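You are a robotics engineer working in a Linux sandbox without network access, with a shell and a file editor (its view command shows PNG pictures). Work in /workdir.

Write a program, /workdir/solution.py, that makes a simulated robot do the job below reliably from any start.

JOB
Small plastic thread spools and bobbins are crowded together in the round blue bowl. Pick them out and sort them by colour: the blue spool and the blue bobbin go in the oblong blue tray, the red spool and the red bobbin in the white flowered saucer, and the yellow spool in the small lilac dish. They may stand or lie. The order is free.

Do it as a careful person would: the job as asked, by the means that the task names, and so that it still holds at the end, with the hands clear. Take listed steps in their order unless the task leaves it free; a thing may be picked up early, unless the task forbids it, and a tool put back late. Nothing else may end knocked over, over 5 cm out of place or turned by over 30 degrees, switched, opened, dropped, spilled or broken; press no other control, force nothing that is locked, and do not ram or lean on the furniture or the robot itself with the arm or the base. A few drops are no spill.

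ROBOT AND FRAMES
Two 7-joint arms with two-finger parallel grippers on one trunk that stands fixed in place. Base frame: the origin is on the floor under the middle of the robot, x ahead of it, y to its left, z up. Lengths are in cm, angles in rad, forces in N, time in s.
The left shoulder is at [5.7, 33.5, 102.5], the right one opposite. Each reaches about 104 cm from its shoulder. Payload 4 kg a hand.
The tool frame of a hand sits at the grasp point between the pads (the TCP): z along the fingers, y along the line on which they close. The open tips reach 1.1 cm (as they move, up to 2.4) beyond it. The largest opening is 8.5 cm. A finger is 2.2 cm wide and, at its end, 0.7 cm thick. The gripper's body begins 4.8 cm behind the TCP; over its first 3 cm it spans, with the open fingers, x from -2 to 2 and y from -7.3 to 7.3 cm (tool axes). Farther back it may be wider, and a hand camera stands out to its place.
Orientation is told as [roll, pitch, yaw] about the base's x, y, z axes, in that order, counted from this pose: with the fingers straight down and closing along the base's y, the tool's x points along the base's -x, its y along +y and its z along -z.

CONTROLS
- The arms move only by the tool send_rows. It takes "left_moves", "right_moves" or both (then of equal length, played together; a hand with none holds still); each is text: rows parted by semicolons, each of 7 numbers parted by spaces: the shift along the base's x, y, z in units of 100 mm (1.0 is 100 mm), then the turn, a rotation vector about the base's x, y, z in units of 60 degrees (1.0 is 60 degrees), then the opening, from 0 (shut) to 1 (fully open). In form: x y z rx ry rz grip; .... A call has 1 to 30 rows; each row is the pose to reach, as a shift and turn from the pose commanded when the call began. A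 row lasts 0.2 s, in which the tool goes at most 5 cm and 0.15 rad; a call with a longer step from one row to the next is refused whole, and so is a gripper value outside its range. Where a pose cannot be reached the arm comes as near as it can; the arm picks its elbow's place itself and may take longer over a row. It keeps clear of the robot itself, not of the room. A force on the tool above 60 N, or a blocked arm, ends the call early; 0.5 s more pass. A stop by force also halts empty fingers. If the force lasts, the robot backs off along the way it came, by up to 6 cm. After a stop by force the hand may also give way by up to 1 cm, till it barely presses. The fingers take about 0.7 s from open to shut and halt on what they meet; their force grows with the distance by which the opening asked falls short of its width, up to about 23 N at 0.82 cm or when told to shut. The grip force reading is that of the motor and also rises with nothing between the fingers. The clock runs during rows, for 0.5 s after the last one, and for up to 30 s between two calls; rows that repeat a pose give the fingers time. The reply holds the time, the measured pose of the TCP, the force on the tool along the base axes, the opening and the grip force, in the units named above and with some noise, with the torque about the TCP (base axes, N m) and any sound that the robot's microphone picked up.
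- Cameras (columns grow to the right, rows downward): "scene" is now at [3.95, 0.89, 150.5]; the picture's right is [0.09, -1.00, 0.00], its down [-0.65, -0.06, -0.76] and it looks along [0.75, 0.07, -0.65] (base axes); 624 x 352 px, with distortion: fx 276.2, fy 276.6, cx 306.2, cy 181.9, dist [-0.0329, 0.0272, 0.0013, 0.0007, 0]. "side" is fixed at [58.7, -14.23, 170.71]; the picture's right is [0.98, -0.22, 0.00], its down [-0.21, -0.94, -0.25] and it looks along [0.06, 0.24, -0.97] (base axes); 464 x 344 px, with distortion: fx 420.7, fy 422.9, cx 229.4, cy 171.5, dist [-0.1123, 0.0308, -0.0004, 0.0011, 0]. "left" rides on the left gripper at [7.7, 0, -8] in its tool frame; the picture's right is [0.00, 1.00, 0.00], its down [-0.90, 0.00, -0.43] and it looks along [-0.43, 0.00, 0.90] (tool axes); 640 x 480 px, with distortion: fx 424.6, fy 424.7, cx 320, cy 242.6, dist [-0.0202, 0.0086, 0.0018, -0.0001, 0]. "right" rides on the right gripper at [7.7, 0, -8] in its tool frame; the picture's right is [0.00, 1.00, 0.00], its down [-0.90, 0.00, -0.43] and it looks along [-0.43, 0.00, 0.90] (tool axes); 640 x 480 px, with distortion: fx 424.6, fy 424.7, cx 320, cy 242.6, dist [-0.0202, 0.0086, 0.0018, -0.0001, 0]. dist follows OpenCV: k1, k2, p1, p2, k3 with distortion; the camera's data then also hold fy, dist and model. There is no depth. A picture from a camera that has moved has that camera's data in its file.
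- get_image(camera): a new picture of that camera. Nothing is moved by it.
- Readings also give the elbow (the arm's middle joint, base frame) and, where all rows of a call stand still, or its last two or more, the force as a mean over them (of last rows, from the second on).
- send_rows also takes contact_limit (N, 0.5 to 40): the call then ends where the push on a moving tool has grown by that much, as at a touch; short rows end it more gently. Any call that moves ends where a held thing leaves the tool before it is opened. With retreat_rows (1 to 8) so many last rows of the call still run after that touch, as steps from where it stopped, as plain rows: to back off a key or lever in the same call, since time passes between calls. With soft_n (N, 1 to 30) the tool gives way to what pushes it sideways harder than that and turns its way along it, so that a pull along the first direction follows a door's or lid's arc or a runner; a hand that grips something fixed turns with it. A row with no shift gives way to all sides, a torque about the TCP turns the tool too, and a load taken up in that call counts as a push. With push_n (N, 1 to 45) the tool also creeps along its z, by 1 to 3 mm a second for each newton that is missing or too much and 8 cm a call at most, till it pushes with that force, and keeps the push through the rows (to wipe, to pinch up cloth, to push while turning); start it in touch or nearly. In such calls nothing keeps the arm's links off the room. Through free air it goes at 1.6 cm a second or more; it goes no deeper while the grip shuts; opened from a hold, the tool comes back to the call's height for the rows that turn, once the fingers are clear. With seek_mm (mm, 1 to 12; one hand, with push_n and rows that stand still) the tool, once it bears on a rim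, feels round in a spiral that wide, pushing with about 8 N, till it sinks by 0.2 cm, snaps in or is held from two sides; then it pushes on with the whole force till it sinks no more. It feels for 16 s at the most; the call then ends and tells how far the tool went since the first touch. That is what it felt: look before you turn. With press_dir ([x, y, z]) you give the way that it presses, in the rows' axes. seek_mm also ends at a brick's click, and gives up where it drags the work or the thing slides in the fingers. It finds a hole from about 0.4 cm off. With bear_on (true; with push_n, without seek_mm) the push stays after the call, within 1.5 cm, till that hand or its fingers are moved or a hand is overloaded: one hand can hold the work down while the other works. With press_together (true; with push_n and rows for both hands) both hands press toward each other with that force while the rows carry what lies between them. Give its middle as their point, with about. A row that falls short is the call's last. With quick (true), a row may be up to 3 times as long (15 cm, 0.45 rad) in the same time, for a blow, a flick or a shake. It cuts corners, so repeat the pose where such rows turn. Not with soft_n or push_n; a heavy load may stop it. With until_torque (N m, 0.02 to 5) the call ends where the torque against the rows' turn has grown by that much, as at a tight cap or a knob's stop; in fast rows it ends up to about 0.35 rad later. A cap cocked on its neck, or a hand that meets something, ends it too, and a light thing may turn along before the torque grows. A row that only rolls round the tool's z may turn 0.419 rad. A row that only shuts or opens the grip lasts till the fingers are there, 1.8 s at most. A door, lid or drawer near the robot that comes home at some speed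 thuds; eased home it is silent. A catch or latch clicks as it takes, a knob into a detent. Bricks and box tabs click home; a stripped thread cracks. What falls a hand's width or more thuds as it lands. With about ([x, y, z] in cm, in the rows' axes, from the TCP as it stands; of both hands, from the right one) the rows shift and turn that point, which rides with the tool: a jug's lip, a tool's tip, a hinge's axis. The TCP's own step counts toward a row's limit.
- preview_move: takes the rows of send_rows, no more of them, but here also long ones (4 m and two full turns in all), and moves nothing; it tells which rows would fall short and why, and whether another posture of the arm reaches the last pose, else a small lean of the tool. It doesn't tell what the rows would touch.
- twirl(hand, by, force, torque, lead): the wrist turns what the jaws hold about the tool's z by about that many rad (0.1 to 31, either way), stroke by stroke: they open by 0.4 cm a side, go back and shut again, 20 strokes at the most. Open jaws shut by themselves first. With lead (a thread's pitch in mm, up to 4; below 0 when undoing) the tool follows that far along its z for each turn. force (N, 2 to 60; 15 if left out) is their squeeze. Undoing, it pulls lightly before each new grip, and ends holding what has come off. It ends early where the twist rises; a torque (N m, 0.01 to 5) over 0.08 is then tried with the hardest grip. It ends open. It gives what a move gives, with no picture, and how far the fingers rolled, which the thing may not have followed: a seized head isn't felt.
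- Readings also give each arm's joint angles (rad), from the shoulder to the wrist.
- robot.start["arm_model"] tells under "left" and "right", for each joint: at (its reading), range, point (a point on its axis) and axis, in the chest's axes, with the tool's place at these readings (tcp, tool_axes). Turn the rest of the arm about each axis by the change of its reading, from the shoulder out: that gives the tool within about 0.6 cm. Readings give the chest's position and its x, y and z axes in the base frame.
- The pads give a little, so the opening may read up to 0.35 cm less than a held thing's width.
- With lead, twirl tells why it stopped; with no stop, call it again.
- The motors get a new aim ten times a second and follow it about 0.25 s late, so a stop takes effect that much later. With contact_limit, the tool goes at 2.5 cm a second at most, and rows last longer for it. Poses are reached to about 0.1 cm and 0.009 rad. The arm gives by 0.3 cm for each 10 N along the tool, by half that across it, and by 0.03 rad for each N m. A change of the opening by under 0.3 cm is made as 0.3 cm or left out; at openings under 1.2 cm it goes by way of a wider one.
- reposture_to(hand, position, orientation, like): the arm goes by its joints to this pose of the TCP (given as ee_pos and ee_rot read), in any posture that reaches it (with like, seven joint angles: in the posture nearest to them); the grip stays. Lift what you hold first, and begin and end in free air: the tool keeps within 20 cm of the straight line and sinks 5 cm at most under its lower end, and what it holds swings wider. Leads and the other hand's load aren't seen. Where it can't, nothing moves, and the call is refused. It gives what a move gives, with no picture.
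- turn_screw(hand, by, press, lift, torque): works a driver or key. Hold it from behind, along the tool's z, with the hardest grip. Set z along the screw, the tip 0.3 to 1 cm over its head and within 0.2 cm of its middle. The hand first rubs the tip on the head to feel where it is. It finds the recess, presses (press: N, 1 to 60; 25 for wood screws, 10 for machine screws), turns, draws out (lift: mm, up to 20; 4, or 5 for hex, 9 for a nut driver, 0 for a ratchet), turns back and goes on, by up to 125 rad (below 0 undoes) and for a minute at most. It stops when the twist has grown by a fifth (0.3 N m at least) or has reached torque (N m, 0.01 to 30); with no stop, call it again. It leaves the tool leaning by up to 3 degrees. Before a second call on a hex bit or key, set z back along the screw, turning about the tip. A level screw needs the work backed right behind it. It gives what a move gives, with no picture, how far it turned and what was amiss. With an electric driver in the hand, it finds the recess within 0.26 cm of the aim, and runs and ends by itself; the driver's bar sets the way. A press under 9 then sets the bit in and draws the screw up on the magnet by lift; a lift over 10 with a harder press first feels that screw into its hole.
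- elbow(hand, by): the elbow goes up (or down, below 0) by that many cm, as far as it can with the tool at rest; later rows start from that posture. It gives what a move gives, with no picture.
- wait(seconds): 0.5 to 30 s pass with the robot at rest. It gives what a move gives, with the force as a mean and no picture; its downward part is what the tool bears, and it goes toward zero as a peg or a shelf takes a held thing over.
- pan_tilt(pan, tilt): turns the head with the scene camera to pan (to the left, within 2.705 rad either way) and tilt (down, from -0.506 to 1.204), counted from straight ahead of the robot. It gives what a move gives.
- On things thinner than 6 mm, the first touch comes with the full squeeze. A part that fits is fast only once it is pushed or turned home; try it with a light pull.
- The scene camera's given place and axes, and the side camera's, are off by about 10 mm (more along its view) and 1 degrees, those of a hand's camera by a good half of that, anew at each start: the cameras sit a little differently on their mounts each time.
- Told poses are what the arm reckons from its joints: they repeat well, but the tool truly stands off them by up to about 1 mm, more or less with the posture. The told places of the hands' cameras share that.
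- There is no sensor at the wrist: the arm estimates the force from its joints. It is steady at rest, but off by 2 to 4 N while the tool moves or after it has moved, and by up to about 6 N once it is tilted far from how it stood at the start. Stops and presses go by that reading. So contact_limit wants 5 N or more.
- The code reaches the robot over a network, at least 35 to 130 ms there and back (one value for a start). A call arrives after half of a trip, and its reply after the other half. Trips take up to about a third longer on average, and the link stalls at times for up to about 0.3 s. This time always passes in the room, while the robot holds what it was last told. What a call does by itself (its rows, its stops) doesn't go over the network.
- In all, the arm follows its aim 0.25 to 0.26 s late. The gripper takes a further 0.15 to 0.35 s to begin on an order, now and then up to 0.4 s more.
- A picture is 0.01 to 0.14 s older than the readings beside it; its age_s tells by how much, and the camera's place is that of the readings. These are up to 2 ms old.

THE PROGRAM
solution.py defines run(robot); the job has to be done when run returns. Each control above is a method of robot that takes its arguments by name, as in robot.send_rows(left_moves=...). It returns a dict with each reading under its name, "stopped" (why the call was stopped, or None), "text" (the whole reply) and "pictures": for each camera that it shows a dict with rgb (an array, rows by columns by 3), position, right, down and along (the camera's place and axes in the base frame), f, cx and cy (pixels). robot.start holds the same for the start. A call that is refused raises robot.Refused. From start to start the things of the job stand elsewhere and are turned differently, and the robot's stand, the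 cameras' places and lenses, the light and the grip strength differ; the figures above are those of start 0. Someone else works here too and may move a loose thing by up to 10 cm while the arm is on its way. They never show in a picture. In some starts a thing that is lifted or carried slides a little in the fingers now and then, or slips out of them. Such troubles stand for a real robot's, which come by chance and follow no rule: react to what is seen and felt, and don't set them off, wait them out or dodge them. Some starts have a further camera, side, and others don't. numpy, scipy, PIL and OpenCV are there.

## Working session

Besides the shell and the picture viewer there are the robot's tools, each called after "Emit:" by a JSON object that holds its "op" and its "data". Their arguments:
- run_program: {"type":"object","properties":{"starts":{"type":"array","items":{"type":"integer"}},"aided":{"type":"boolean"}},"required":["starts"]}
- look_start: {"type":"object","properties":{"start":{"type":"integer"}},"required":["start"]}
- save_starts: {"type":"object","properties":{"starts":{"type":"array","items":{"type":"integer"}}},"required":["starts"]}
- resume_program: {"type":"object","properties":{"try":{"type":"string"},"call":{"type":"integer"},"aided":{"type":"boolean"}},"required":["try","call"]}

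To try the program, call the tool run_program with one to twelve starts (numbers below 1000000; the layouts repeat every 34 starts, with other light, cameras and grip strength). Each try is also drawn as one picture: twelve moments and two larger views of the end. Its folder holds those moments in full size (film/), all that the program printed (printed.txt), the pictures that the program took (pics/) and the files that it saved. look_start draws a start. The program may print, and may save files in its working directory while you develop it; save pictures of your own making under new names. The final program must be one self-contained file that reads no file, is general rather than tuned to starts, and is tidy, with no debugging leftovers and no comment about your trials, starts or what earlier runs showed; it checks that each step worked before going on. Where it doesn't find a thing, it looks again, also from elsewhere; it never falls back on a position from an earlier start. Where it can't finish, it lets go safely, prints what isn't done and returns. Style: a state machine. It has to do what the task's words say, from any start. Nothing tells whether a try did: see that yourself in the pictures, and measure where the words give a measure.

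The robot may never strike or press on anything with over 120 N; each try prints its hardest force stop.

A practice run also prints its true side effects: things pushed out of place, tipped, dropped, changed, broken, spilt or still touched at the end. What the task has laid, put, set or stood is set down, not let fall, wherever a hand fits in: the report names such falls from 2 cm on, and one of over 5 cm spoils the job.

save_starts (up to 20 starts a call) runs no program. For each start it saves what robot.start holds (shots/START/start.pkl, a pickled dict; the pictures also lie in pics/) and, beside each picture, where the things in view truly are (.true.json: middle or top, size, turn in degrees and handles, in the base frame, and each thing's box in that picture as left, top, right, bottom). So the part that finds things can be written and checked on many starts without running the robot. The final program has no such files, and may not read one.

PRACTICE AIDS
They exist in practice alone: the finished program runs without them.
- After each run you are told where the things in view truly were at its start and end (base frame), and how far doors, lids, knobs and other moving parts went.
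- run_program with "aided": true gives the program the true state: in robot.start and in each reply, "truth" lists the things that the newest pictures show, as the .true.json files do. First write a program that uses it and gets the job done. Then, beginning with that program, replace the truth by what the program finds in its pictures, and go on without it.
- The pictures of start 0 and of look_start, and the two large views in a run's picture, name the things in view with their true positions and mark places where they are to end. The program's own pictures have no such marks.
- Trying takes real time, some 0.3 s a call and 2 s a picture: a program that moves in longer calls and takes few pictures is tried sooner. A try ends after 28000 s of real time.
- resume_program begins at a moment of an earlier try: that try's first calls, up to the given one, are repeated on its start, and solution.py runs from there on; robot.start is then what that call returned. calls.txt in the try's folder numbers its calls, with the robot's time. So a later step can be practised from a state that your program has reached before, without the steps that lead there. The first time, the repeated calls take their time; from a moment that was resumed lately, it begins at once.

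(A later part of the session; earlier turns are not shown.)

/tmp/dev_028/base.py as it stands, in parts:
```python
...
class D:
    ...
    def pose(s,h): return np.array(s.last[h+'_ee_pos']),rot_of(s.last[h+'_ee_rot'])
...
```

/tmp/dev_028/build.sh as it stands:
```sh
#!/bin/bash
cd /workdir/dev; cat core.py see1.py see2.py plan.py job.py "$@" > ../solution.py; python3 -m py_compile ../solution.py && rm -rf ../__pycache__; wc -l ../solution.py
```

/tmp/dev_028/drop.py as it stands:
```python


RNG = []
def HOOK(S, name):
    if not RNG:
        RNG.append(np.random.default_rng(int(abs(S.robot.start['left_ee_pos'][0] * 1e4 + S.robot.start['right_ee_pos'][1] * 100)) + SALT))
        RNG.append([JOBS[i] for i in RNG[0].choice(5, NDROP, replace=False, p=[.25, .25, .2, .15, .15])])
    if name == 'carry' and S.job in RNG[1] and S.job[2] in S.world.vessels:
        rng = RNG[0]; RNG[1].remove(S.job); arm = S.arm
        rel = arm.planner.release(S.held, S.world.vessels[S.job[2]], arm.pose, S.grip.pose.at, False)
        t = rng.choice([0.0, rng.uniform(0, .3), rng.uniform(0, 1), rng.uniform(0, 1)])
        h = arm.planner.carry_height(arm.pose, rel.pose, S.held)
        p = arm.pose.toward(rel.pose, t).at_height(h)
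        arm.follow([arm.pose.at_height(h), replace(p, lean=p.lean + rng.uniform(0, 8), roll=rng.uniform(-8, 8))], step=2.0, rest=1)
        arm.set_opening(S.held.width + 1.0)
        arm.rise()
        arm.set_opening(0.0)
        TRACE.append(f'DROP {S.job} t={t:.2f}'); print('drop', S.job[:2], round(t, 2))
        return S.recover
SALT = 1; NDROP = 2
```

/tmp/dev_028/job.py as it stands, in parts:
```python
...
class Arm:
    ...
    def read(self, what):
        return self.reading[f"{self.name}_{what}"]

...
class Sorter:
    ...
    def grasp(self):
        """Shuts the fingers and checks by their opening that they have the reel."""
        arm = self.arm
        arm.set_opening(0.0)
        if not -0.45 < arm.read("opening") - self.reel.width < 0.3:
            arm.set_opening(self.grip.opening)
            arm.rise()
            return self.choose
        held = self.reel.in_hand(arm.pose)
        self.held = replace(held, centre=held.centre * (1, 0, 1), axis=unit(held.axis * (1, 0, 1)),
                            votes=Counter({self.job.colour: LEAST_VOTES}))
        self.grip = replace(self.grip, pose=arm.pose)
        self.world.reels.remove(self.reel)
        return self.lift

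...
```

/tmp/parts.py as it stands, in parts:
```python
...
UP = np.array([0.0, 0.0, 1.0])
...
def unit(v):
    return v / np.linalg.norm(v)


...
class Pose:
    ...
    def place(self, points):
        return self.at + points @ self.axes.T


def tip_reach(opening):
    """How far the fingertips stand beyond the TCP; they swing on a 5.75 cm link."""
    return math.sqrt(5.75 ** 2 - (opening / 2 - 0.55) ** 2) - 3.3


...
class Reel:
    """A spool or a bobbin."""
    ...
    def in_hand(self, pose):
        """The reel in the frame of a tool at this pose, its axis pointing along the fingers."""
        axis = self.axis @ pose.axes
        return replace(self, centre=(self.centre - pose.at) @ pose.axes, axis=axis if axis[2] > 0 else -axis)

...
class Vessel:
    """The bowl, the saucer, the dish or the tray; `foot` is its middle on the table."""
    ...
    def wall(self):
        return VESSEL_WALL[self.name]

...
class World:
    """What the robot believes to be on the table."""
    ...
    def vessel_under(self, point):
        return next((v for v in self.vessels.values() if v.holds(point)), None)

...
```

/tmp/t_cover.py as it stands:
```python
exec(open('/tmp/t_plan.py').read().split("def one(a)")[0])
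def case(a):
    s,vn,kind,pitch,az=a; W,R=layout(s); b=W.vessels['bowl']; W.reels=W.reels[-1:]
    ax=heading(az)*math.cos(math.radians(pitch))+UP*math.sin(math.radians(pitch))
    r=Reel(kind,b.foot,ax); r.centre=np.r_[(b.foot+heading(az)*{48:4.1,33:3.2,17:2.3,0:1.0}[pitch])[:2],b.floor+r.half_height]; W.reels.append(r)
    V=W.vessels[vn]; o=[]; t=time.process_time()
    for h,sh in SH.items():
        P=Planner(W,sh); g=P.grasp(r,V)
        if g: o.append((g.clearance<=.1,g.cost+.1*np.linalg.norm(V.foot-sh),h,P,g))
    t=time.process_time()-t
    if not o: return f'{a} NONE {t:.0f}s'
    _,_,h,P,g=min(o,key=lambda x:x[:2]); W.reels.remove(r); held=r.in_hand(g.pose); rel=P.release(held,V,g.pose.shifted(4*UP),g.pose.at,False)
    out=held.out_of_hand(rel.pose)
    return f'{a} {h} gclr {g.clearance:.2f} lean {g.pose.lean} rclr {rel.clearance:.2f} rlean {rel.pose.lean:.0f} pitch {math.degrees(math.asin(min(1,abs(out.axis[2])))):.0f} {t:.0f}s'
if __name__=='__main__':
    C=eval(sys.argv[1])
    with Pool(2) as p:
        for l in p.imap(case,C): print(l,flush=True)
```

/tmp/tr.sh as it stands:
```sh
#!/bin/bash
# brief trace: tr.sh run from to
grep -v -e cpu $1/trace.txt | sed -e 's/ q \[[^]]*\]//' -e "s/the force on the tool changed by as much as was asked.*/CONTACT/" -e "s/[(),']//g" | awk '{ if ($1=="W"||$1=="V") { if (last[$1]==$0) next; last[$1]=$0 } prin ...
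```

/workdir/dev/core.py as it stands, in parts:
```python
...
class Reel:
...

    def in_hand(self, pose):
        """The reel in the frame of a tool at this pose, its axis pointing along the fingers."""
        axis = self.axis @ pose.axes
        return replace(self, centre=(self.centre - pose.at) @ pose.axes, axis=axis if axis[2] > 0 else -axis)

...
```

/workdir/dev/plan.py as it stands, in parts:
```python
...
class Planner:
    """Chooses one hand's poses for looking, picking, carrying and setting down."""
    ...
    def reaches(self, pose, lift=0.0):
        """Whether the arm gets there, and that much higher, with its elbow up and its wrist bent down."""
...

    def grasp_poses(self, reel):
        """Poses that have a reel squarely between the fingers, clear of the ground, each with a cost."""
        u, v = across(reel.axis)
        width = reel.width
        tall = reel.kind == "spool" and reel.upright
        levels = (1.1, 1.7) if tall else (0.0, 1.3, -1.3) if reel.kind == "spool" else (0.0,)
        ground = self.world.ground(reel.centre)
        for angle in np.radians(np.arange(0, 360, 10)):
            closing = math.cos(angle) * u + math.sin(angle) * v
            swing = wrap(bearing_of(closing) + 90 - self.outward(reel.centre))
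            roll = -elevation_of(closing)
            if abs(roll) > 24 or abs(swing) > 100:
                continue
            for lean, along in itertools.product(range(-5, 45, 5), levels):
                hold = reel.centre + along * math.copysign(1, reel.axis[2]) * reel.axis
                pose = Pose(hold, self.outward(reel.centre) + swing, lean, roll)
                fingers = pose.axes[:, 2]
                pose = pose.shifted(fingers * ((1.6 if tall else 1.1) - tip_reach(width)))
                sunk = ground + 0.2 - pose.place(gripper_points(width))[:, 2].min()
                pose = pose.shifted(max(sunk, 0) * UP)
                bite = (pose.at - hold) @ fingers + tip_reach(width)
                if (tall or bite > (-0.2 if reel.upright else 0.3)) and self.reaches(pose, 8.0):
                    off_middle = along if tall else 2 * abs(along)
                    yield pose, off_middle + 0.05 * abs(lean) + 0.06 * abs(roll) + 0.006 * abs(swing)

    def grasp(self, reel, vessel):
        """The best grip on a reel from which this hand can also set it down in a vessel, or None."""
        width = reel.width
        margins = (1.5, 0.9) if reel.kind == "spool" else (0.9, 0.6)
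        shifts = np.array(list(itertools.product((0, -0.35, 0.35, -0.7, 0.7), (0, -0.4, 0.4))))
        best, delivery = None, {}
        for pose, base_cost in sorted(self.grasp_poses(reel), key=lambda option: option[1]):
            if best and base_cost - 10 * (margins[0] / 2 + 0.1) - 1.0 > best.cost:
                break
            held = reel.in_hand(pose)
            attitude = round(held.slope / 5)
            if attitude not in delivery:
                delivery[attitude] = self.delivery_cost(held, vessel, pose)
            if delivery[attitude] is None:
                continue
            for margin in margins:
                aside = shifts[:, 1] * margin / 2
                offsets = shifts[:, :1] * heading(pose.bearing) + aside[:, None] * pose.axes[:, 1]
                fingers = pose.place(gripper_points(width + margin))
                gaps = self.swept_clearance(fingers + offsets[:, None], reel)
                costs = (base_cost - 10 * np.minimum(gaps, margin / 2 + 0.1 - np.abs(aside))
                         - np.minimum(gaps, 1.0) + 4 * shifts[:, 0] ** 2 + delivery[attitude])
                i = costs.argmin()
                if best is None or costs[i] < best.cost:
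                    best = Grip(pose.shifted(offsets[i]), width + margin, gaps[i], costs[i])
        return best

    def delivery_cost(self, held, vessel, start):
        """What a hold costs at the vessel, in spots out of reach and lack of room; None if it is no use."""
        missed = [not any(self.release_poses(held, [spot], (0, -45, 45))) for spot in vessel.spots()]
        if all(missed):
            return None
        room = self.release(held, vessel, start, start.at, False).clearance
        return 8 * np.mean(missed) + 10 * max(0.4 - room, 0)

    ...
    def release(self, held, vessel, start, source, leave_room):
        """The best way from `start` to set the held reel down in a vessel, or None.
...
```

View /tmp/v/m.png

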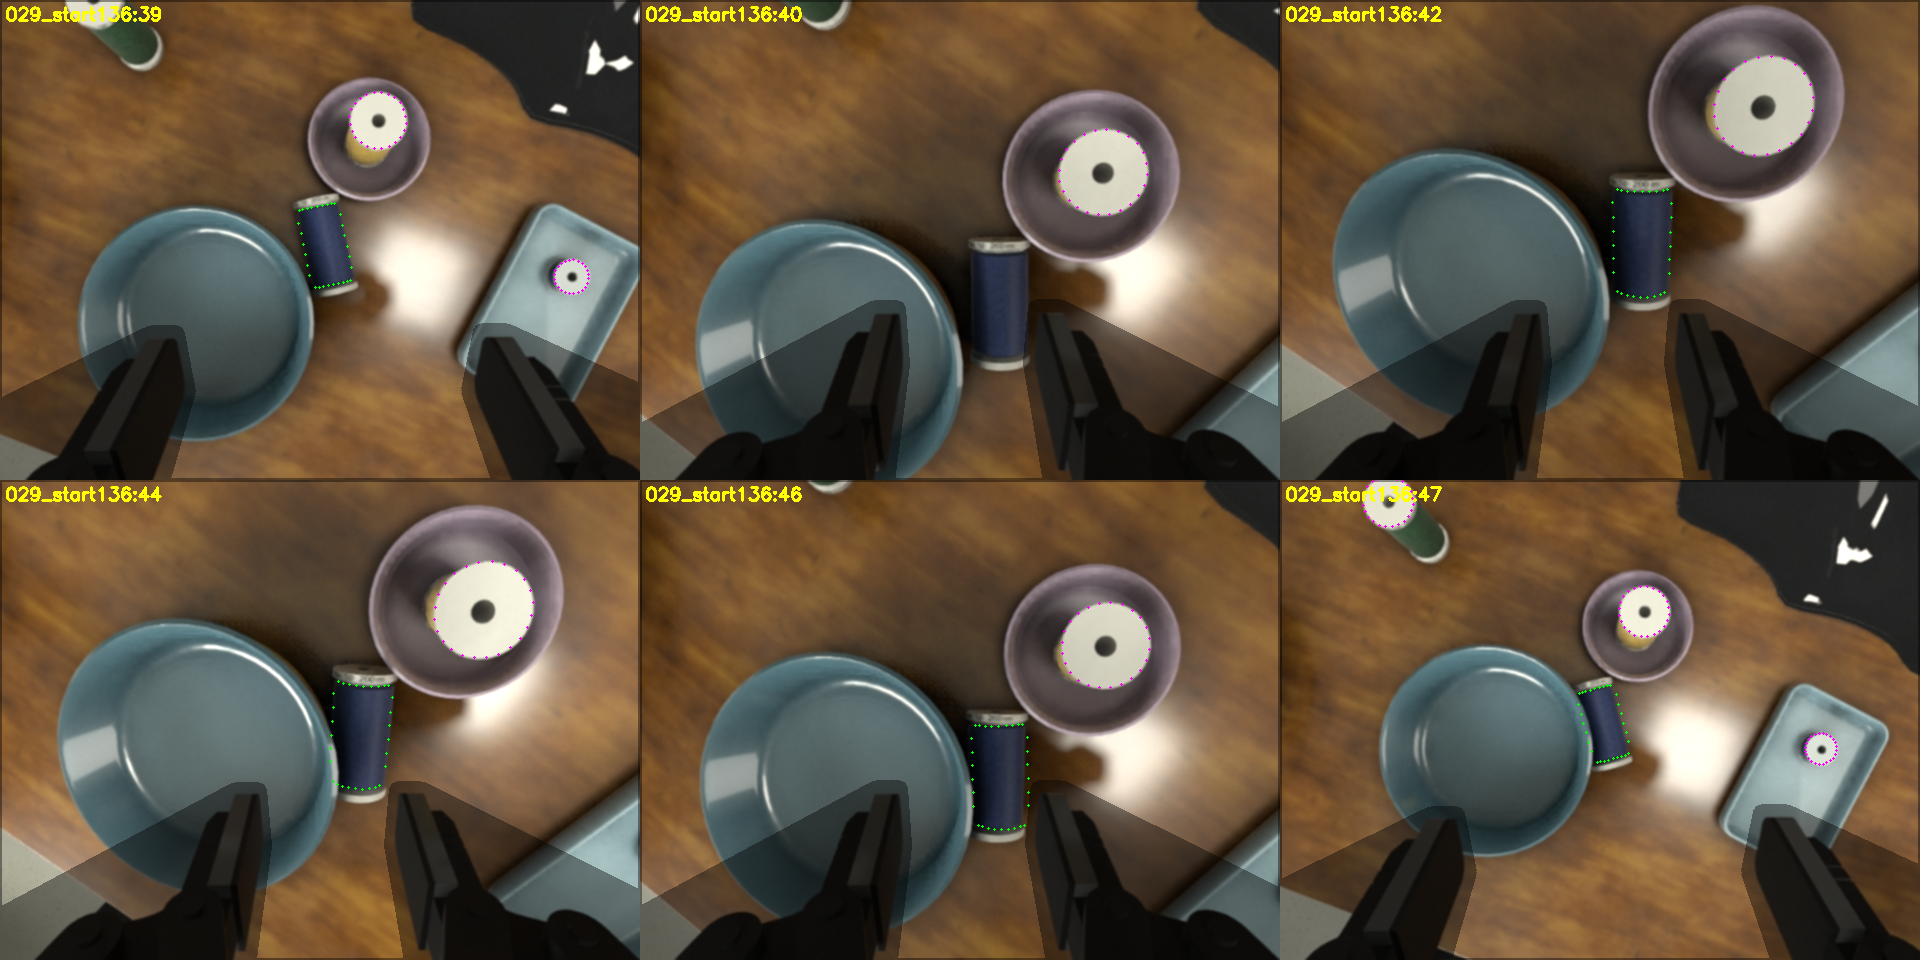

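```bash
cd /workdir; python3 - <<'EOF'
p='dev/plan.py'; s=open(p).read()
old='''                if (tall or bite > (-0.2 if reel.upright else 0.3)) and self.reaches(pose, 8.0):
'''
new='''                firm = tall or bite > (-0.2 if reel.upright else 0.3)
                if firm and self.reaches(pose, 8.0) and not self.straddles_wall(pose, width):
'''
assert old in s
s=s.replace(old,new)
s=s.replace('''    def grasp_poses(self, reel):''','''    def straddles_wall(self, pose, width):
        """Whether one fingertip would be inside a vessel and the other not, so that they pinch its wall."""
        tips = pose.place(np.array([(0, side * (width / 2 + 0.6), tip_reach(width)) for side in (-1, 1)]))
        return self.world.vessel_under(tips[0]) is not self.world.vessel_under(tips[1])

    def grasp_poses(self, reel):''')
open(p,'w').write(s)
p='dev/job.py'; s=open(p).read()
s=s.replace('self.reel.width < 0.3:','self.reel.width < 0.2:')
open(p,'w').write(s)
EOF
grep -h -A1 "^grasp" runs/02[5-9]*/trace.txt | grep -o "open [0-9.]*" | awk '{printf "%.1f\n",$2}' | sort -n | uniq -c
cat > /tmp/t136.py <<'EOF'
exec(open('/workdir/dev/data.py').read())
W=World(75.03)
for n,f,y in (('bowl',(69.11,-.11),0),('dish',(82.17,-5.18),0),('tray',(77.09,-18.79),-6),('saucer',(68.27,22.32),0)): W.vessels[n]=Vessel(n,np.r_[f,75.03],y)
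r=Reel('spool',np.array([75.6,-5.1,76.3]),unit(np.array([-.83,-.55,0]))); W.reels=[r,Reel('spool',np.array([82.2,-5.2,78.2]),UP),Reel('bobbin',np.array([79.3,-19.2,75.8]),UP)]
for sh in ((5.7,-33.5,102.5),(5.7,33.5,102.5)):
    g=Planner(W,np.array(sh)).grasp(r,W.vessels['tray']); print(g)
EOF
python3 /tmp/t136.py;  time python3 /tmp/t_side.py "[(27,v,az,yaw,i) for v,az in (('saucer',105),) for yaw in (0,60,75,90,120) for i in (0,1)]"
```

```text
     29 1.9
     64 2.0
     47 2.5
     53 2.6
     45 2.7
      1 3.0
      4 3.1
Grip(pose=Pose(at=array([75.15, -5.66, 78.14]), bearing=33.53046966713309, lean=15, roll=10.000000000000004), opening=4.2, clearance=np.float64(-0.25), cost=np.float64(4.6585129362796245), leeway=1.4)
Grip(pose=Pose(at=array([75.34, -5.25, 78.2 ]), bearing=33.530469667133104, lean=30, roll=-10.0), opening=3.6, clearance=np.float64(-0.30000000000000004), cost=np.float64(6.264632294863838), leeway=1.4)
(27, 'saucer', 105, 0, 0) left gclr 2.00 lean 0 roll -0 held [0.  0.  1.3] rclr 1.34 rlean 0 1s
(27, 'saucer', 105, 0, 1) left gclr 0.96 lean 10 roll -0 held [-0.  -0.   1.4] rclr 1.38 rlean 10 1s
(27, 'saucer', 105, 60, 0) left gclr 0.60 lean 0 roll -20 held [1.6 0.1 1.8] rclr 1.15 rlean 0 11s
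(27, 'saucer', 105, 60, 1) left gclr 0.51 lean 15 roll 20 held [-0.5 -0.   1.9] rclr 1.70 rlean 15 10s
(27, 'saucer', 105, 75, 0) left gclr -0.30 lean 5 roll -10 held [-0.   0.1  1.7] rclr 1.36 rlean 5 11s
(27, 'saucer', 105, 75, 1) left gclr 0.25 lean 20 roll 20 held [-0.6  0.1  1.9] rclr 1.59 rlean 20 11s
(27, 'saucer', 105, 90, 0) left gclr -0.49 lean 10 roll 10 held [-0.1  0.4  1.7] rclr 1.19 rlean 10 9s
(27, 'saucer', 105, 90, 1) left gclr -0.21 lean 0 roll -10 held [ 0.  -0.2  1.6] rclr 1.23 rlean 0 10s
(27, 'saucer', 105, 120, 0) left gclr 0.60 lean 0 roll -20 held [-1.7  0.1  1.8] rclr 1.25 rlean 0 10s
(27, 'saucer', 105, 120, 1) right gclr 0.61 lean 20 roll 20 held [-0.3 -0.   2.1] rclr 1.25 rlean 20 11s
real	0m49.403s
user	1m35.628s
sys	0m0.076s
```

```bash
cd /workdir; /tmp/tr.sh runs/029_start91 1 1000 260 | awk '/DROP/{f=1} f' | sed -n '1,75p' | cut -c1-220
```

```text
DROP Jobkind=spool colour=yellow vessel=dish t=0.00
      R [74.34 21.36 80.82] b-10 l15 o3.9 c1.75
      H [-0.55 -0.    1.75] [-0.5  -0.    0.87] {yellow: 40}
recover spool yellow dish right
    152.1 send right pos [73.0 -1.95 91.52] open 8.53 F [-0.4 -0.9 -2.1]  
    pic 23
      W b None [71.5 -1.9 76.0] | b red [71.5 1.3 76.0] | s green [87.6 9.6 77.8] | s blue [81.4 -23.2 78.0] | s red [74.1 21.3 78.4] | s yellow [78.0 0.4 78.2] ax[-0.7 -0.11 -0.7]
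      V bowl [74.0 -0.31 75.0] 0 | tray [79.68 -21.42 75.0] 135 | saucer [74.21 19.49 75.0] 0 | dish [87.1 -5.38 75.0] 0
choose spool yellow dish right
approach spool yellow dish right
    154.6 send right pos [74.73 -1.09 89.96] open 8.53 F [-1.9 0.5 -0.6]  
    pic 24
      W b None [71.5 -1.9 76.0] | b red [71.5 1.3 76.0] | s green [87.6 9.6 77.8] | s blue [81.4 -23.2 78.0] | s red [74.1 21.3 78.4] | s yellow [78.0 0.4 78.2] ax[-0.71 -0.11 -0.7]
      V bowl [73.98 -0.32 75.0] 0 | tray [79.68 -21.42 75.0] 135 | saucer [74.21 19.49 75.0] 0 | dish [87.08 -5.39 75.0] 0
hover spool yellow dish right
    157.4 send right pos [76.11 -0.15 84.42] open 4.24 F [-1.8 -0.9 0.6]  
    pic 25
      W b None [71.6 -1.9 76.0] | b red [71.6 1.3 76.0] | s green [87.6 9.6 77.8] | s blue [81.4 -23.2 78.0] | s red [74.1 21.3 78.4] | s yellow [78.0 0.4 78.2] ax[-0.7 -0.11 -0.71]
      G [76.13 -0.15 78.55] b16 l15 r7 o4.2 c0.74
descend spool yellow dish right
    161.5 send right pos [76.09 -0.19 78.52] open 4.24 F [-2.5 0.2 -0.5]  
grasp spool yellow dish right
    163.3 send right pos [76.1 -0.18 78.57] open 2.6 F [-2.3 0.1 -0.1]  
      H [ 1.81 -0.    0.82] [-0.86 -0.    0.51] {yellow: 40}
lift spool yellow dish right
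    164.9 send right pos [76.12 -0.21 82.64] open 2.6 F [1.1 1.5 -1.4]  
    pic 26
      W b None [71.6 -1.9 76.0] | b red [71.6 1.3 76.0] | s green [87.6 9.6 77.8] | s blue [81.4 -23.2 78.0] | s red [74.1 21.3 78.4]
      H [ 1.81 -0.    0.82] [-0.86 -0.    0.51] {yellow: 5690}
carry spool yellow dish right
    168.2 send right pos [85.44 -4.65 82.63] open 2.56 F [-3.6 -2.0 -4.0]  
    pic 27
      R [85.47 -4.61 77.46] b-26 l50 o3.4 c-0.20
      H [ 1.81 -0.    0.82] [-0.86 -0.    0.51] {yellow: 10627}
set_down spool yellow dish right
    170.9 send right pos [85.45 -4.63 78.38] open 2.56 F [-1.8 -2.2 -3.1]  
    173.1 send right pos [85.54 -4.67 77.8] open 2.56 F [-2.3 -3.2 -1.5] stopped in row 8 right hand: CONTACT
    174.5 send right pos [85.45 -4.61 77.87] open 3.35 F [-0.9 -5.0 -0.1]  
    176.1 send right pos [85.39 -4.66 84.49] open 3.35 F [-1.5 -4.2 -3.6]  
verify spool yellow dish right
    178.7 send right pos [83.69 -6.58 87.47] open 8.48 F [-2.9 -1.0 -1.2]  
    pic 28
      W b None [71.6 -1.9 76.0] | b red [71.6 1.3 76.0] | s green [87.6 9.6 77.8] | s blue [81.4 -23.2 78.0] | s red [74.1 21.3 78.4] | s yellow [83.4 -3.4 77.6] ax[-0.72 0.58 0.38]
      V bowl [73.98 -0.32 75.0] 0 | tray [79.68 -21.42 75.0] 135 | saucer [74.21 19.49 75.0] 0 | dish [84.3 -3.79 75.0] 0
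choose spool yellow dish right
    188.7 send right pos [47.9 -42.01 102.97] open 8.48 F [-1.0 0.2 -2.8]  
approach bobbin red saucer left
    192.6 send left pos [68.32 2.8 87.47] open 8.53 F [0.1 0.6 0.3]  
    pic 29
      V bowl [74.1 -0.3 75.0] 0 | tray [79.68 -21.42 75.0] 135 | saucer [74.21 19.49 75.0] 0 | dish [84.3 -3.79 75.0] 0
hover bobbin red saucer left
    198.8 send left pos [71.52 1.54 84.39] open 2.64 F [-0.2 0.4 0.4]  
    pic 30
      V bowl [74.09 -0.32 75.0] 0 | tray [79.68 -21.42 75.0] 135 | saucer [74.21 19.49 75.0] 0 | dish [84.3 -3.79 75.0] 0
      G [71.58  1.53 78.19] b-60 l10 r0 o2.6 c0.29
descend bobbin red saucer left
    202.3 send left pos [71.55 1.53 78.14] open 2.64 F [-0.3 0.0 0.8]  
grasp bobbin red saucer left
    203.9 send left pos [71.54 1.53 78.14] open 1.96 F [-0.4 -0.2 1.1]  
      H [-0.15  0.    2.19] [-0.17  0.    0.98] {red: 40}
lift bobbin red saucer left
    205.6 send left pos [71.56 1.48 82.26] open 1.96 F [-1.4 0.2 -0.1]  
    pic 31
      W b None [71.6 -1.9 76.0] | s green [87.6 9.6 77.8] | s blue [81.4 -23.2 78.0] | s red [74.1 21.3 78.4] | s yellow [83.4 -3.4 77.6] ax[-0.72 0.58 0.38]
      V bowl [74.11 -0.32 75.0] 0 | tray [79.68 -21.42 75.0] 135 | saucer [74.21 19.49 75.0] 0 | dish [84.3 -3.79 75.0] 0
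      H [-0.15  0.    2.19] [-0.17  0.    0.98] {red: 547}
carry bobbin red saucer left
    209.4 send left pos [74.2 17.51 82.37] open 1.93 F [-1.2 -0.7 0.6]  
    pic 32
      R [74.22 17.51 78.52] b-88 l2 o3.2 c0.73
      H [-0.15  0.    2.19] [-0.17  0.    0.98] {red: 914}
set_down bobbin red saucer left
    211.6 send left pos [74.2 17.46 79.41] open 1.93 F [-1.0 0.3 0.4]  
    214.1 send left pos [74.21 17.48 78.47] open 1.93 F [-1.0 0.5 0.4] stopped in row 9 left hand: CONTACT
    215.7 send left pos [74.21 17.48 78.47] open 3.2 F [-0.7 0.3 -0.3]  
```

```bash
cd /workdir; python3 - <<'EOF'
p='dev/plan.py'; s=open(p).read()
old=s[s.index("            attitude = round(held.slope / 5)"):s.index("            for margin in margins:")]
new='''            seat = round(held.slope / 5), round(held.centre[0])
            if seat not in delivery:
                delivery[seat] = self.delivery_cost(held, vessel, pose)
            if delivery[seat] is None:
                continue
'''
s=s.replace(old,new).replace("delivery[attitude]","delivery[seat]")
open(p,'w').write(s)
EOF
cat > /tmp/t91.py <<'EOF'
exec(open('/workdir/dev/data.py').read())
W=World(75.0)
for n,f,y in (('bowl',(73.98,-.32),0),('dish',(87.08,-5.39),0),('tray',(79.68,-21.42),135),('saucer',(74.21,19.49),0)): W.vessels[n]=Vessel(n,np.r_[f,75.0],y)
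r=Reel('spool',np.array([78.0,.4,78.2]),unit(np.array([-.7,-.11,-.71]))); W.reels=[r,Reel('bobbin',np.array([71.6,-1.9,76]),UP),Reel('bobbin',np.array([71.6,1.3,76]),UP)]
for sh in ((5.7,-33.5,102.5),(5.7,33.5,102.5)):
    P=Planner(W,np.array(sh)); t=time.process_time(); g=P.grasp(r,W.vessels['dish']); print(g,time.process_time()-t)
    if g: h=r.in_hand(g.pose); print(h.centre,h.axis,h.slope); print(P.release(h,W.vessels['dish'],g.pose,g.pose.at,False))
EOF
python3 /tmp/t91.py; time python3 /tmp/t_cover.py "[(s,v,'spool',p,az) for s,v in ((23,'dish'),(12,'tray')) for p in (48,33,17) for az in (0,60,120,180)]"
```

```text
Grip(pose=Pose(at=array([75.96,  0.08, 78.5 ]), bearing=8.930590100418971, lean=20, roll=-0.0), opening=4.2, clearance=np.float64(0.8170832032063168), cost=np.float64(-3.3307732219951447), leeway=1.4) 0.310427808
[ 1.84 -0.    0.98] [-0.91  0.    0.42] 64.94305722794569
Grip(pose=Pose(at=array([85.34, -4.54, 78.81]), bearing=-25.944239661918616, lean=np.float64(50.0), roll=0), opening=3.3000000000000003, clearance=np.float64(0.09999999999999999), cost=np.float64(17.94185538767608), leeway=0.0)
None 0.026368469999999977
(23, 'dish', 'spool', 48, 0) right gclr 0.83 lean 20 rclr -0.10 rlean 50 pitch 78 0s
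(23, 'dish', 'spool', 48, 60) right gclr 0.83 lean 20 rclr -0.10 rlean 50 pitch 78 1s
(23, 'dish', 'spool', 48, 120) right gclr 0.53 lean 20 rclr 0.10 rlean 50 pitch 80 3s
(23, 'dish', 'spool', 48, 180) right gclr 0.62 lean 5 rclr -0.26 rlean 41 pitch 12 4s
(23, 'dish', 'spool', 33, 0) right gclr 1.20 lean 35 rclr -0.26 rlean 26 pitch 24 1s
(23, 'dish', 'spool', 33, 60) right gclr 0.82 lean 40 rclr -0.26 rlean 31 pitch 24 0s
(23, 'dish', 'spool', 33, 120) right gclr 0.47 lean 5 rclr 0.65 rlean 50 pitch 80 4s
(23, 'dish', 'spool', 33, 180) right gclr 0.77 lean 10 rclr -0.26 rlean 31 pitch 12 3s
(23, 'dish', 'spool', 17, 0) right gclr 1.04 lean 25 rclr -0.26 rlean 32 pitch 24 2s
(23, 'dish', 'spool', 17, 60) right gclr 1.04 lean 25 rclr -0.26 rlean 32 pitch 24 1s
(23, 'dish', 'spool', 17, 120) left gclr 0.99 lean 10 rclr -0.26 rlean 39 pitch 12 4s
(23, 'dish', 'spool', 17, 180) right gclr 0.99 lean 10 rclr -0.26 rlean 39 pitch 12 3s
(12, 'tray', 'spool', 48, 0) right gclr 0.87 lean 25 rclr 0.49 rlean -11 pitch 12 8s
(12, 'tray', 'spool', 48, 60) right gclr 0.87 lean 25 rclr 0.49 rlean -11 pitch 12 11s
(12, 'tray', 'spool', 48, 120) left gclr 0.61 lean 15 rclr 0.55 rlean 50 pitch 13 13s
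(12, 'tray', 'spool', 48, 180) right gclr 0.62 lean 5 rclr 0.58 rlean 41 pitch 12 13s
(12, 'tray', 'spool', 33, 0) right gclr 0.75 lean 20 rclr 0.80 rlean 11 pitch 24 7s
(12, 'tray', 'spool', 33, 60) right gclr 0.75 lean 20 rclr 0.80 rlean 11 pitch 24 8s
(12, 'tray', 'spool', 33, 120) left gclr 0.77 lean 10 rclr 0.47 rlean 43 pitch 0 27s
(12, 'tray', 'spool', 33, 180) right gclr 0.77 lean 10 rclr 0.40 rlean 31 pitch 12 7s
(12, 'tray', 'spool', 17, 0) right gclr 1.05 lean 20 rclr 0.55 rlean 27 pitch 24 1s
(12, 'tray', 'spool', 17, 60) right gclr 1.05 lean 20 rclr 0.55 rlean 27 pitch 24 2s
(12, 'tray', 'spool', 17, 120) left gclr 0.93 lean 15 rclr 0.47 rlean 32 pitch 0 29s
(12, 'tray', 'spool', 17, 180) right gclr 0.99 lean 10 rclr 0.41 rlean 27 pitch 0 2s
real	1m30.669s
user	2m42.384s
sys	0m0.076s
```

```bash
cd /workdir; python3 - <<'EOF'
p='dev/plan.py'; s=open(p).read()
s=s.replace('''        levels = (1.1, 1.7) if tall else (0.0, 1.3, -1.3) if reel.kind == "spool" else (0.0,)
''','').replace("itertools.product(range(-5, 45, 5), levels)","itertools.product(range(-5, 45, 5), reel.hold_levels())")
open(p,'w').write(s)
p='dev/core.py'; s=open(p).read()
s=s.replace('''    def in_hand(self, pose):''','''    def hold_levels(self):
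        """Where the fingers may take it, as distances from its middle toward its upper end."""
        if self.kind == "bobbin":
            return (0.0,)
        if self.upright:
            return (1.1, 1.7)
        return (0.0, 1.3) if abs(self.axis[2]) > 0.3 else (0.0, 1.3, -1.3)

    def in_hand(self, pose):''')
open(p,'w').write(s)
EOF
python3 /tmp/t91.py; sed -n '/def straddles_wall/,/def delivery_cost/p' dev/plan.py; sed -n '30,60p' /tmp/t_plan.py; dev/build.sh devlog.py drop.py
```

```text
Grip(pose=Pose(at=array([76.87,  0.22, 79.42]), bearing=8.930590100418971, lean=20, roll=-0.0), opening=3.6, clearance=np.float64(0.466227766016838), cost=np.float64(-2.0713634129108796), leeway=1.4) 0.1666277220000001
[ 0.66 -0.    1.53] [-0.91  0.    0.42] 64.94305722794569
Grip(pose=Pose(at=array([86.38, -6.83, 79.26]), bearing=64.05576033808138, lean=np.float64(50.0), roll=0), opening=3.3000000000000003, clearance=np.float64(0.6), cost=np.float64(0.586971340517433), leeway=0.0)
None 0.019104771999999937
    def straddles_wall(self, pose, width):
        """Whether one fingertip would be inside a vessel and the other not, so that they pinch its wall."""
        tips = pose.place(np.array([(0, side * (width / 2 + 0.6), tip_reach(width)) for side in (-1, 1)]))
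        return self.world.vessel_under(tips[0]) is not self.world.vessel_under(tips[1])

    def grasp_poses(self, reel):
        """Poses that have a reel squarely between the fingers, clear of the ground, each with a cost."""
        u, v = across(reel.axis)
        width = reel.width
        tall = reel.kind == "spool" and reel.upright
        ground = self.world.ground(reel.centre)
        for angle in np.radians(np.arange(0, 360, 10)):
            closing = math.cos(angle) * u + math.sin(angle) * v
            swing = wrap(bearing_of(closing) + 90 - self.outward(reel.centre))
            roll = -elevation_of(closing)
            if abs(roll) > 24 or abs(swing) > 100:
                continue
            for lean, along in itertools.product(range(-5, 45, 5), reel.hold_levels()):
                hold = reel.centre + along * math.copysign(1, reel.axis[2]) * reel.axis
                pose = Pose(hold, self.outward(reel.centre) + swing, lean, roll)
                fingers = pose.axes[:, 2]
                pose = pose.shifted(fingers * ((1.6 if tall else 1.1) - tip_reach(width)))
                sunk = ground + 0.2 - pose.place(gripper_points(width))[:, 2].min()
                pose = pose.shifted(max(sunk, 0) * UP)
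                bite = (pose.at - hold) @ fingers + tip_reach(width)
                firm = tall or bite > (-0.2 if reel.upright else 0.3)
                if firm and self.reaches(pose, 8.0) and not self.straddles_wall(pose, width):
                    off_middle = along if tall else 2 * abs(along)
                    yield pose, off_middle + 0.05 * abs(lean) + 0.06 * abs(roll) + 0.006 * abs(swing)

    def grasp(self, reel, vessel):
        """The best grip on a reel from which this hand can also set it down in a vessel, or None."""
        width = reel.width
        margins = (1.5, 0.9) if reel.kind == "spool" else (0.9, 0.6)
        shifts = np.array(list(itertools.product((0, -0.35, 0.35, -0.7, 0.7), (0, -0.4, 0.4))))
        best, delivery = None, {}
        for pose, base_cost in sorted(self.grasp_poses(reel), key=lambda option: option[1]):
            if best and base_cost - 10 * (margins[0] / 2 + 0.1) - 1.0 > best.cost:
                break
            held = reel.in_hand(pose)
            seat = round(held.slope / 5), round(held.centre[0])
            if seat not in delivery:
                delivery[seat] = self.delivery_cost(held, vessel, pose)
            if delivery[seat] is None:
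                continue
            for margin in margins:
                aside = shifts[:, 1] * margin / 2
                offsets = shifts[:, :1] * heading(pose.bearing) + aside[:, None] * pose.axes[:, 1]
                fingers = pose.place(gripper_points(width + margin))
                gaps = self.swept_clearance(fingers + offsets[:, None], reel)
                costs = (base_cost - 10 * np.minimum(gaps, margin / 2 + 0.1 - np.abs(aside))
                         - np.minimum(gaps, 1.0) + 4 * shifts[:, 0] ** 2 + delivery[seat])
                i = costs.argmin()
                if best is None or costs[i] < best.cost:
                    best = Grip(pose.shifted(offsets[i]), width + margin, gaps[i], costs[i])
        return best

    def delivery_cost(self, held, vessel, start):
        V=W.vessels[job.vessel]; more=job.kind=='spool' and job.vessel!='dish'; opts=[]; t=time.process_time()
        for h,sh in SH.items():
            P=Planner(W,sh); g=P.grasp(r,V)
            if g: opts.append((g.clearance<=.1,g.cost+.1*np.linalg.norm(V.foot-sh),h,P,g))
        t=time.process_time()-t
        if not opts: out.append([s,v,JOBS.index(job),-9,0,-9,0,0,t,0]); W.reels.remove(r); continue
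        _,_,h,P,g=min(opts,key=lambda o:o[:2]); W.reels.remove(r); held=r.in_hand(g.pose); held=replace(held,centre=held.centre*(1,0,1))
        st=g.pose.shifted(4*UP); t2=time.process_time(); rel=P.release(held,V,st,g.pose.at,more); t2=time.process_time()-t2
        if not rel: out.append([s,v,JOBS.index(job),g.clearance,g.pose.lean,-9,0,0,t,t2]); continue
        o=held.out_of_hand(rel.pose); W.reels.append(o)
        out.append([s,v,JOBS.index(job),g.clearance,g.pose.lean,rel.clearance,np.linalg.norm((o.centre-V.foot)[:2]),P.carry_height(st,rel.pose,held)-rel.pose.at[2],t,t2])
    return out
if __name__=='__main__':
    with Pool(2) as p: A=np.array(sum(p.map(one,[(s,v) for s in range(34) for v in range(int(sys.argv[1]))]),[]))
    np.save(sys.argv[2],A)
    for j in np.unique(A[:,2]).astype(int):
        B=A[A[:,2]==j]; print(tuple(JOBS[j]),'cols: grip clr, lean, release clr, off-centre, carry h, cpu, cpu; rows 0/5/50/95/100 %'); print(np.percentile(B[:,3:],[0,5,50,95,100],axis=0))
    B=A[A[:,2]==4]; print('bobbin carried high:',(B[:,7]>5).mean(),'off-centre>2.6:',(B[:,6]>2.6).mean())
    print('tight:'); print(A[(A[:,5]<.25)|(A[:,3]<.15)][:,:8])
1577 ../solution.py
```

```bash
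cd /workdir; time timeout 570 python3 /tmp/t_plan.py 3 /tmp/plan_new.npy
```

```text
real	9m30.015s
user	0m0.494s
sys	0m0.045s
```

Emit:
{"op": "run_program", "data": {"starts": [91,140,141,143,144,145,146,147], "aided": true}}

```text
start 91: the program ran to its end; ended at 336 s after 165 calls; force stops 0; side effects: none; picture: runs/030_start91/film.png
truly, at the start (base frame, cm): thread spool middle [74.4, -2.9, 78.1], turned -90.0 degrees; bobbin tray top [79.7, -21.3, 75.2], turned 45.0 degrees; thread spool middle [74.4, 2.5, 78.1], turned -90.0 degrees; pin saucer top [74.1, 19.6, 75.6], turned -74.0 degrees; thread spool middle [76.7, -0.2, 78.1], turned -90.0 degrees; lilac dish top [87.0, -5.2, 75.4], turned -90.0 degrees; wound bobbin middle [71.5, -1.8, 76.0], turned -90.0 degrees; wound bobbin middle [71.5, 1.4, 76.0], turned -90.0 degrees; flowered saucer middle [74.1, 19.6, 76.4], turned -74.0 degrees; button bowl middle [74.0, -0.2, 76.7], turned -90.0 degrees; bobbin tray middle [79.7, -21.3, 75.8], turned 45.0 degrees; thread spool middle [87.5, 9.8, 77.7], turned -90.0 degrees
truly, at the end (base frame, cm): thread spool middle [81.3, -23.1, 78.1], turned -143.0 degrees; bobbin tray top [79.7, -21.3, 75.2], turned 45.0 degrees; thread spool middle [74.1, 21.4, 78.4], turned -40.0 degrees; pin saucer top [74.1, 19.6, 75.6], turned -74.0 degrees; thread spool middle [87.1, -5.4, 78.1], turned -93.0 degrees; lilac dish top [87.0, -5.2, 75.4], turned -90.0 degrees; wound bobbin middle [73.8, 2.2, 76.0], turned -98.0 degrees; wound bobbin middle [74.1, 17.6, 76.2], turned -115.0 degrees; flowered saucer middle [74.1, 19.6, 76.4], turned -74.0 degrees
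drop ('spool', 'yellow') 0.0
drop ('bobbin', 'blue') 0.15
Not done: the blue bobbin is not seen in the tray.

start 140: the program ran to its end; ended at 317 s after 142 calls; force stops 0; side effects: none; picture: runs/030_start140/film.png
truly, at the start (base frame, cm): thread spool middle [64.4, 2.1, 78.1], turned -90.0 degrees; bobbin tray top [69.8, -11.2, 75.2], turned -79.0 degrees; thread spool middle [64.4, 7.5, 78.1], turned -90.0 degrees; pin saucer top [66.2, 30.3, 75.6], turned -165.0 degrees; thread spool middle [66.7, 4.8, 78.1], turned -90.0 degrees; lilac dish top [75.5, 0.5, 75.4], turned 92.0 degrees; wound bobbin middle [61.5, 3.2, 76.0], turned -90.0 degrees; wound bobbin middle [61.5, 6.4, 76.0], turned -90.0 degrees; bobbin tray middle [69.8, -11.2, 75.8], turned -79.0 degrees; button bowl middle [64.0, 4.8, 76.7], turned -90.0 degrees; lilac dish middle [75.5, 0.5, 76.1], turned 92.0 degrees; flowered saucer middle [66.2, 30.3, 76.4], turned -165.0 degrees; thread spool middle [77.5, 14.8, 77.7], turned -90.0 degrees
truly, at the end (base frame, cm): thread spool middle [71.9, -10.6, 78.1], turned -140.0 degrees; bobbin tray top [69.8, -11.2, 75.2], turned -79.0 degrees; thread spool middle [66.3, 32.3, 78.4], turned -23.0 degrees; pin saucer top [66.2, 30.3, 75.6], turned -165.0 degrees; thread spool middle [75.7, 0.5, 77.6], turned -28.0 degrees; lilac dish top [75.5, 0.5, 75.4], turned 92.0 degrees; wound bobbin middle [67.5, -11.6, 76.0], turned -102.0 degrees; wound bobbin middle [66.1, 28.4, 76.2], turned -108.0 degrees; flowered saucer middle [66.2, 30.3, 76.4], turned -165.0 degrees
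drop ('spool', 'yellow') 0.17
drop ('bobbin', 'red') 0.0
All five are sorted.

start 141: the program ran to its end; ended at 317 s after 148 calls; force stops 0; side effects: none; picture: runs/030_start141/film.png
truly, at the start (base frame, cm): thread spool middle [64.4, 2.1, 78.1], turned -90.0 degrees; bobbin tray top [70.0, -16.9, 75.2], turned 155.0 degrees; thread spool middle [64.4, 7.5, 78.1], turned -90.0 degrees; pin saucer top [64.2, 26.8, 75.6], turned 166.0 degrees; thread spool middle [66.7, 4.8, 78.1], turned -90.0 degrees; lilac dish top [77.0, -0.2, 75.4], turned -90.0 degrees; wound bobbin middle [61.5, 3.2, 76.0], turned -90.0 degrees; wound bobbin middle [61.5, 6.4, 76.0], turned -90.0 degrees; flowered saucer middle [64.2, 26.8, 76.4], turned 166.0 degrees; button bowl middle [64.0, 4.8, 76.7], turned -90.0 degrees; thread spool middle [77.5, 14.8, 77.7], turned -90.0 degrees; lilac dish middle [77.0, -0.2, 76.1], turned -90.0 degrees; bobbin tray middle [70.0, -16.9, 75.8], turned 155.0 degrees; lint roller middle [85.0, 42.0, 77.6], turned -87.0 degrees
truly, at the end (base frame, cm): thread spool middle [69.2, -19.1, 78.1], turned -145.0 degrees; bobbin tray top [70.0, -16.9, 75.2], turned 155.0 degrees; thread spool middle [64.2, 28.6, 78.4], turned -27.0 degrees; pin saucer top [64.2, 26.8, 75.6], turned 166.0 degrees; thread spool middle [77.2, -0.4, 77.5], turned 154.0 degrees; lilac dish top [77.0, -0.2, 75.4], turned -90.0 degrees; wound bobbin middle [70.9, -15.1, 76.0], turned -96.0 degrees; wound bobbin middle [64.3, 25.0, 76.2], turned -141.0 degrees; flowered saucer middle [64.2, 26.8, 76.4], turned 166.0 degrees; bobbin tray middle [70.0, -16.9, 75.8], turned 155.0 degrees
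drop ('spool', 'yellow') 0.01
drop ('bobbin', 'blue') 0.14
All five are sorted.

start 143: the program ran to its end; ended at 344 s after 144 calls; force stops 0; side effects: none; picture: runs/030_start143/film.png
truly, at the start (base frame, cm): thread spool middle [74.4, -7.9, 78.1], turned -90.0 degrees; bobbin tray top [76.9, -27.8, 75.2], turned 45.0 degrees; thread spool middle [74.4, -2.5, 78.1], turned -90.0 degrees; pin saucer top [77.6, 18.0, 75.6], turned -28.0 degrees; thread spool middle [76.7, -5.2, 78.1], turned -90.0 degrees; lilac dish top [86.8, -15.7, 75.4], turned -78.0 degrees; wound bobbin middle [71.5, -6.8, 76.0], turned -90.0 degrees; wound bobbin middle [71.5, -3.6, 76.0], turned -90.0 degrees; flowered saucer middle [77.6, 18.0, 76.4], turned -28.0 degrees; bobbin tray middle [76.9, -27.8, 75.8], turned 45.0 degrees; button bowl middle [74.0, -5.2, 76.7], turned -90.0 degrees
truly, at the end (base frame, cm): thread spool middle [78.2, -29.4, 78.1], turned -110.0 degrees; bobbin tray top [76.9, -27.8, 75.2], turned 45.0 degrees; thread spool middle [77.4, 20.0, 77.1], turned 138.0 degrees; pin saucer top [77.6, 18.0, 75.6], turned -28.0 degrees; thread spool middle [86.9, -15.5, 78.1], turned -53.0 degrees; lilac dish top [86.8, -15.7, 75.4], turned -78.0 degrees; wound bobbin middle [75.3, -26.1, 76.0], turned -48.0 degrees; wound bobbin middle [76.2, 16.6, 76.2], turned -101.0 degrees; bobbin tray middle [76.9, -27.8, 75.8], turned 45.0 degrees
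drop ('spool', 'blue') 0.0
drop ('spool', 'red') 0.0
All five are sorted.

start 144: the program ran to its end; ended at 320 s after 147 calls; force stops 0; side effects: none; picture: runs/030_start144/film.png
truly, at the start (base frame, cm): thread spool middle [69.4, -7.9, 78.1], turned -90.0 degrees; bobbin tray top [75.3, -28.2, 75.2], turned -40.0 degrees; thread spool middle [69.4, -2.5, 78.1], turned -90.0 degrees; pin saucer top [69.4, 14.4, 75.6], turned 11.0 degrees; thread spool middle [71.7, -5.2, 78.1], turned -90.0 degrees; lilac dish top [80.8, -12.1, 75.4], turned -101.0 degrees; wound bobbin middle [66.5, -6.8, 76.0], turned -90.0 degrees; wound bobbin middle [66.5, -3.6, 76.0], turned -90.0 degrees; bobbin tray middle [75.3, -28.2, 75.8], turned -40.0 degrees; button bowl middle [69.0, -5.2, 76.7], turned -90.0 degrees; lilac dish middle [80.8, -12.1, 76.1], turned -101.0 degrees; flowered saucer middle [69.4, 14.4, 76.4], turned 11.0 degrees
truly, at the end (base frame, cm): thread spool middle [74.0, -29.9, 78.1], turned -155.0 degrees; bobbin tray top [75.3, -28.2, 75.2], turned -40.0 degrees; thread spool middle [69.5, 16.2, 78.4], turned -37.0 degrees; pin saucer top [69.4, 14.4, 75.6], turned 11.0 degrees; thread spool middle [80.9, -12.2, 78.1], turned -74.0 degrees; lilac dish top [80.8, -12.1, 75.4], turned -101.0 degrees; wound bobbin middle [76.7, -26.6, 76.0], turned -67.0 degrees; wound bobbin middle [69.6, 12.8, 76.2], turned -118.0 degrees; bobbin tray middle [75.3, -28.2, 75.8], turned -40.0 degrees; flowered saucer middle [69.4, 14.4, 76.4], turned 11.0 degrees
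drop ('spool', 'blue') 0.0
drop ('bobbin', 'red') 0.11
All five are sorted.

start 145: the program ran to its end; ended at 364 s after 128 calls; force stops 0; side effects: none; picture: runs/030_start145/film.png
truly, at the start (base frame, cm): thread spool middle [64.4, 2.1, 78.1], turned -90.0 degrees; bobbin tray top [64.3, -14.5, 75.2], turned -94.0 degrees; thread spool middle [64.4, 7.5, 78.1], turned -90.0 degrees; pin saucer top [67.3, 21.0, 75.6], turned -179.0 degrees; thread spool middle [66.7, 4.8, 78.1], turned -90.0 degrees; lilac dish top [77.1, -3.8, 75.4], turned -4.0 degrees; wound bobbin middle [61.5, 3.2, 76.0], turned -90.0 degrees; wound bobbin middle [61.5, 6.4, 76.0], turned -90.0 degrees; flowered saucer middle [67.3, 21.0, 76.4], turned -179.0 degrees; button bowl middle [64.0, 4.8, 76.7], turned -90.0 degrees; thread spool middle [77.5, 14.8, 77.7], turned -90.0 degrees; bobbin tray middle [64.3, -14.5, 75.8], turned -94.0 degrees; lint roller middle [85.0, 42.0, 77.6], turned -87.0 degrees
truly, at the end (base frame, cm): thread spool middle [64.8, -13.6, 78.1], turned -124.0 degrees; bobbin tray top [64.3, -14.5, 75.2], turned -94.0 degrees; thread spool middle [67.8, 21.7, 76.9], turned 3.0 degrees; pin saucer top [67.3, 21.0, 75.6], turned -179.0 degrees; thread spool middle [77.0, -4.0, 78.1], turned -57.0 degrees; lilac dish top [77.1, -3.8, 75.4], turned -4.0 degrees; wound bobbin middle [61.1, -14.4, 76.0], turned -113.0 degrees; wound bobbin middle [65.3, 20.9, 76.2], turned -45.0 degrees; flowered saucer middle [67.3, 21.0, 76.4], turned -179.0 degrees; bobbin tray middle [64.3, -14.5, 75.8], turned -94.0 degrees
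drop ('spool', 'blue') 0.9
drop ('spool', 'red') 0.26
All five are sorted.

start 146: the program ran to its end; ended at 316 s after 145 calls; force stops 0; side effects: none; picture: runs/030_start146/film.png
truly, at the start (base frame, cm): thread spool middle [69.4, -7.9, 78.1], turned -90.0 degrees; bobbin tray top [72.2, -24.6, 75.2], turned 55.0 degrees; thread spool middle [69.4, -2.5, 78.1], turned -90.0 degrees; pin saucer top [75.5, 20.9, 75.6], turned 113.0 degrees; thread spool middle [71.7, -5.2, 78.1], turned -90.0 degrees; lilac dish top [82.0, -10.2, 75.4], turned -90.0 degrees; wound bobbin middle [66.5, -6.8, 76.0], turned -90.0 degrees; wound bobbin middle [66.5, -3.6, 76.0], turned -90.0 degrees; flowered saucer middle [75.5, 20.9, 76.4], turned 113.0 degrees; button bowl middle [69.0, -5.2, 76.7], turned -90.0 degrees; thread spool middle [82.5, 4.8, 77.7], turned -90.0 degrees; bobbin tray middle [72.2, -24.6, 75.8], turned 55.0 degrees
truly, at the end (base frame, cm): thread spool middle [72.5, -24.4, 78.1], turned -153.0 degrees; bobbin tray top [72.2, -24.6, 75.2], turned 55.0 degrees; thread spool middle [75.6, 22.6, 78.4], turned -30.0 degrees; pin saucer top [75.5, 20.9, 75.6], turned 113.0 degrees; thread spool middle [82.1, -10.4, 78.1], turned -74.0 degrees; lilac dish top [82.0, -10.2, 75.4], turned -90.0 degrees; wound bobbin middle [69.7, -23.0, 76.0], turned -139.0 degrees; wound bobbin middle [74.2, 19.3, 76.2], turned -9.0 degrees; bobbin tray middle [72.2, -24.6, 75.8], turned 55.0 degrees; flowered saucer middle [75.5, 20.9, 76.4], turned 113.0 degrees
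drop ('spool', 'blue') 0.99
drop ('bobbin', 'red') 0.05
All five are sorted.

start 147: the program ran to its end; ended at 366 s after 159 calls; force stops 0; side effects: none; picture: runs/030_start147/film.png
truly, at the start (base frame, cm): thread spool middle [64.4, -2.9, 78.1], turned -90.0 degrees; bobbin tray top [70.4, -26.9, 75.2], turned 21.0 degrees; thread spool middle [64.4, 2.5, 78.1], turned -90.0 degrees; pin saucer top [64.2, 18.5, 75.6], turned -94.0 degrees; thread spool middle [66.7, -0.2, 78.1], turned -90.0 degrees; lilac dish top [77.0, -5.2, 75.4], turned -90.0 degrees; wound bobbin middle [61.5, -1.8, 76.0], turned -90.0 degrees; wound bobbin middle [61.5, 1.4, 76.0], turned -90.0 degrees; bobbin tray middle [70.4, -26.9, 75.8], turned 21.0 degrees; button bowl middle [64.0, -0.2, 76.7], turned -90.0 degrees; flowered saucer middle [64.2, 18.5, 76.4], turned -94.0 degrees; lilac dish middle [77.0, -5.2, 76.1], turned -90.0 degrees
truly, at the end (base frame, cm): thread spool middle [70.8, -28.1, 76.6], turned -161.0 degrees; bobbin tray top [70.4, -26.9, 75.2], turned 21.0 degrees; thread spool middle [64.4, 20.4, 78.4], turned -34.0 degrees; pin saucer top [64.2, 18.5, 75.6], turned -94.0 degrees; thread spool middle [77.3, -5.2, 78.1], turned -68.0 degrees; lilac dish top [77.2, -5.1, 75.4], turned -89.0 degrees; wound bobbin middle [69.2, -23.8, 76.0], turned 171.0 degrees; wound bobbin middle [64.3, 16.9, 76.2], turned 165.0 degrees; bobbin tray middle [70.4, -26.9, 75.8], turned 21.0 degrees; flowered saucer middle [64.2, 18.5, 76.4], turned -94.0 degrees
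drop ('spool', 'blue') 0.29
drop ('bobbin', 'blue') 0.02
All five are sorted.
```

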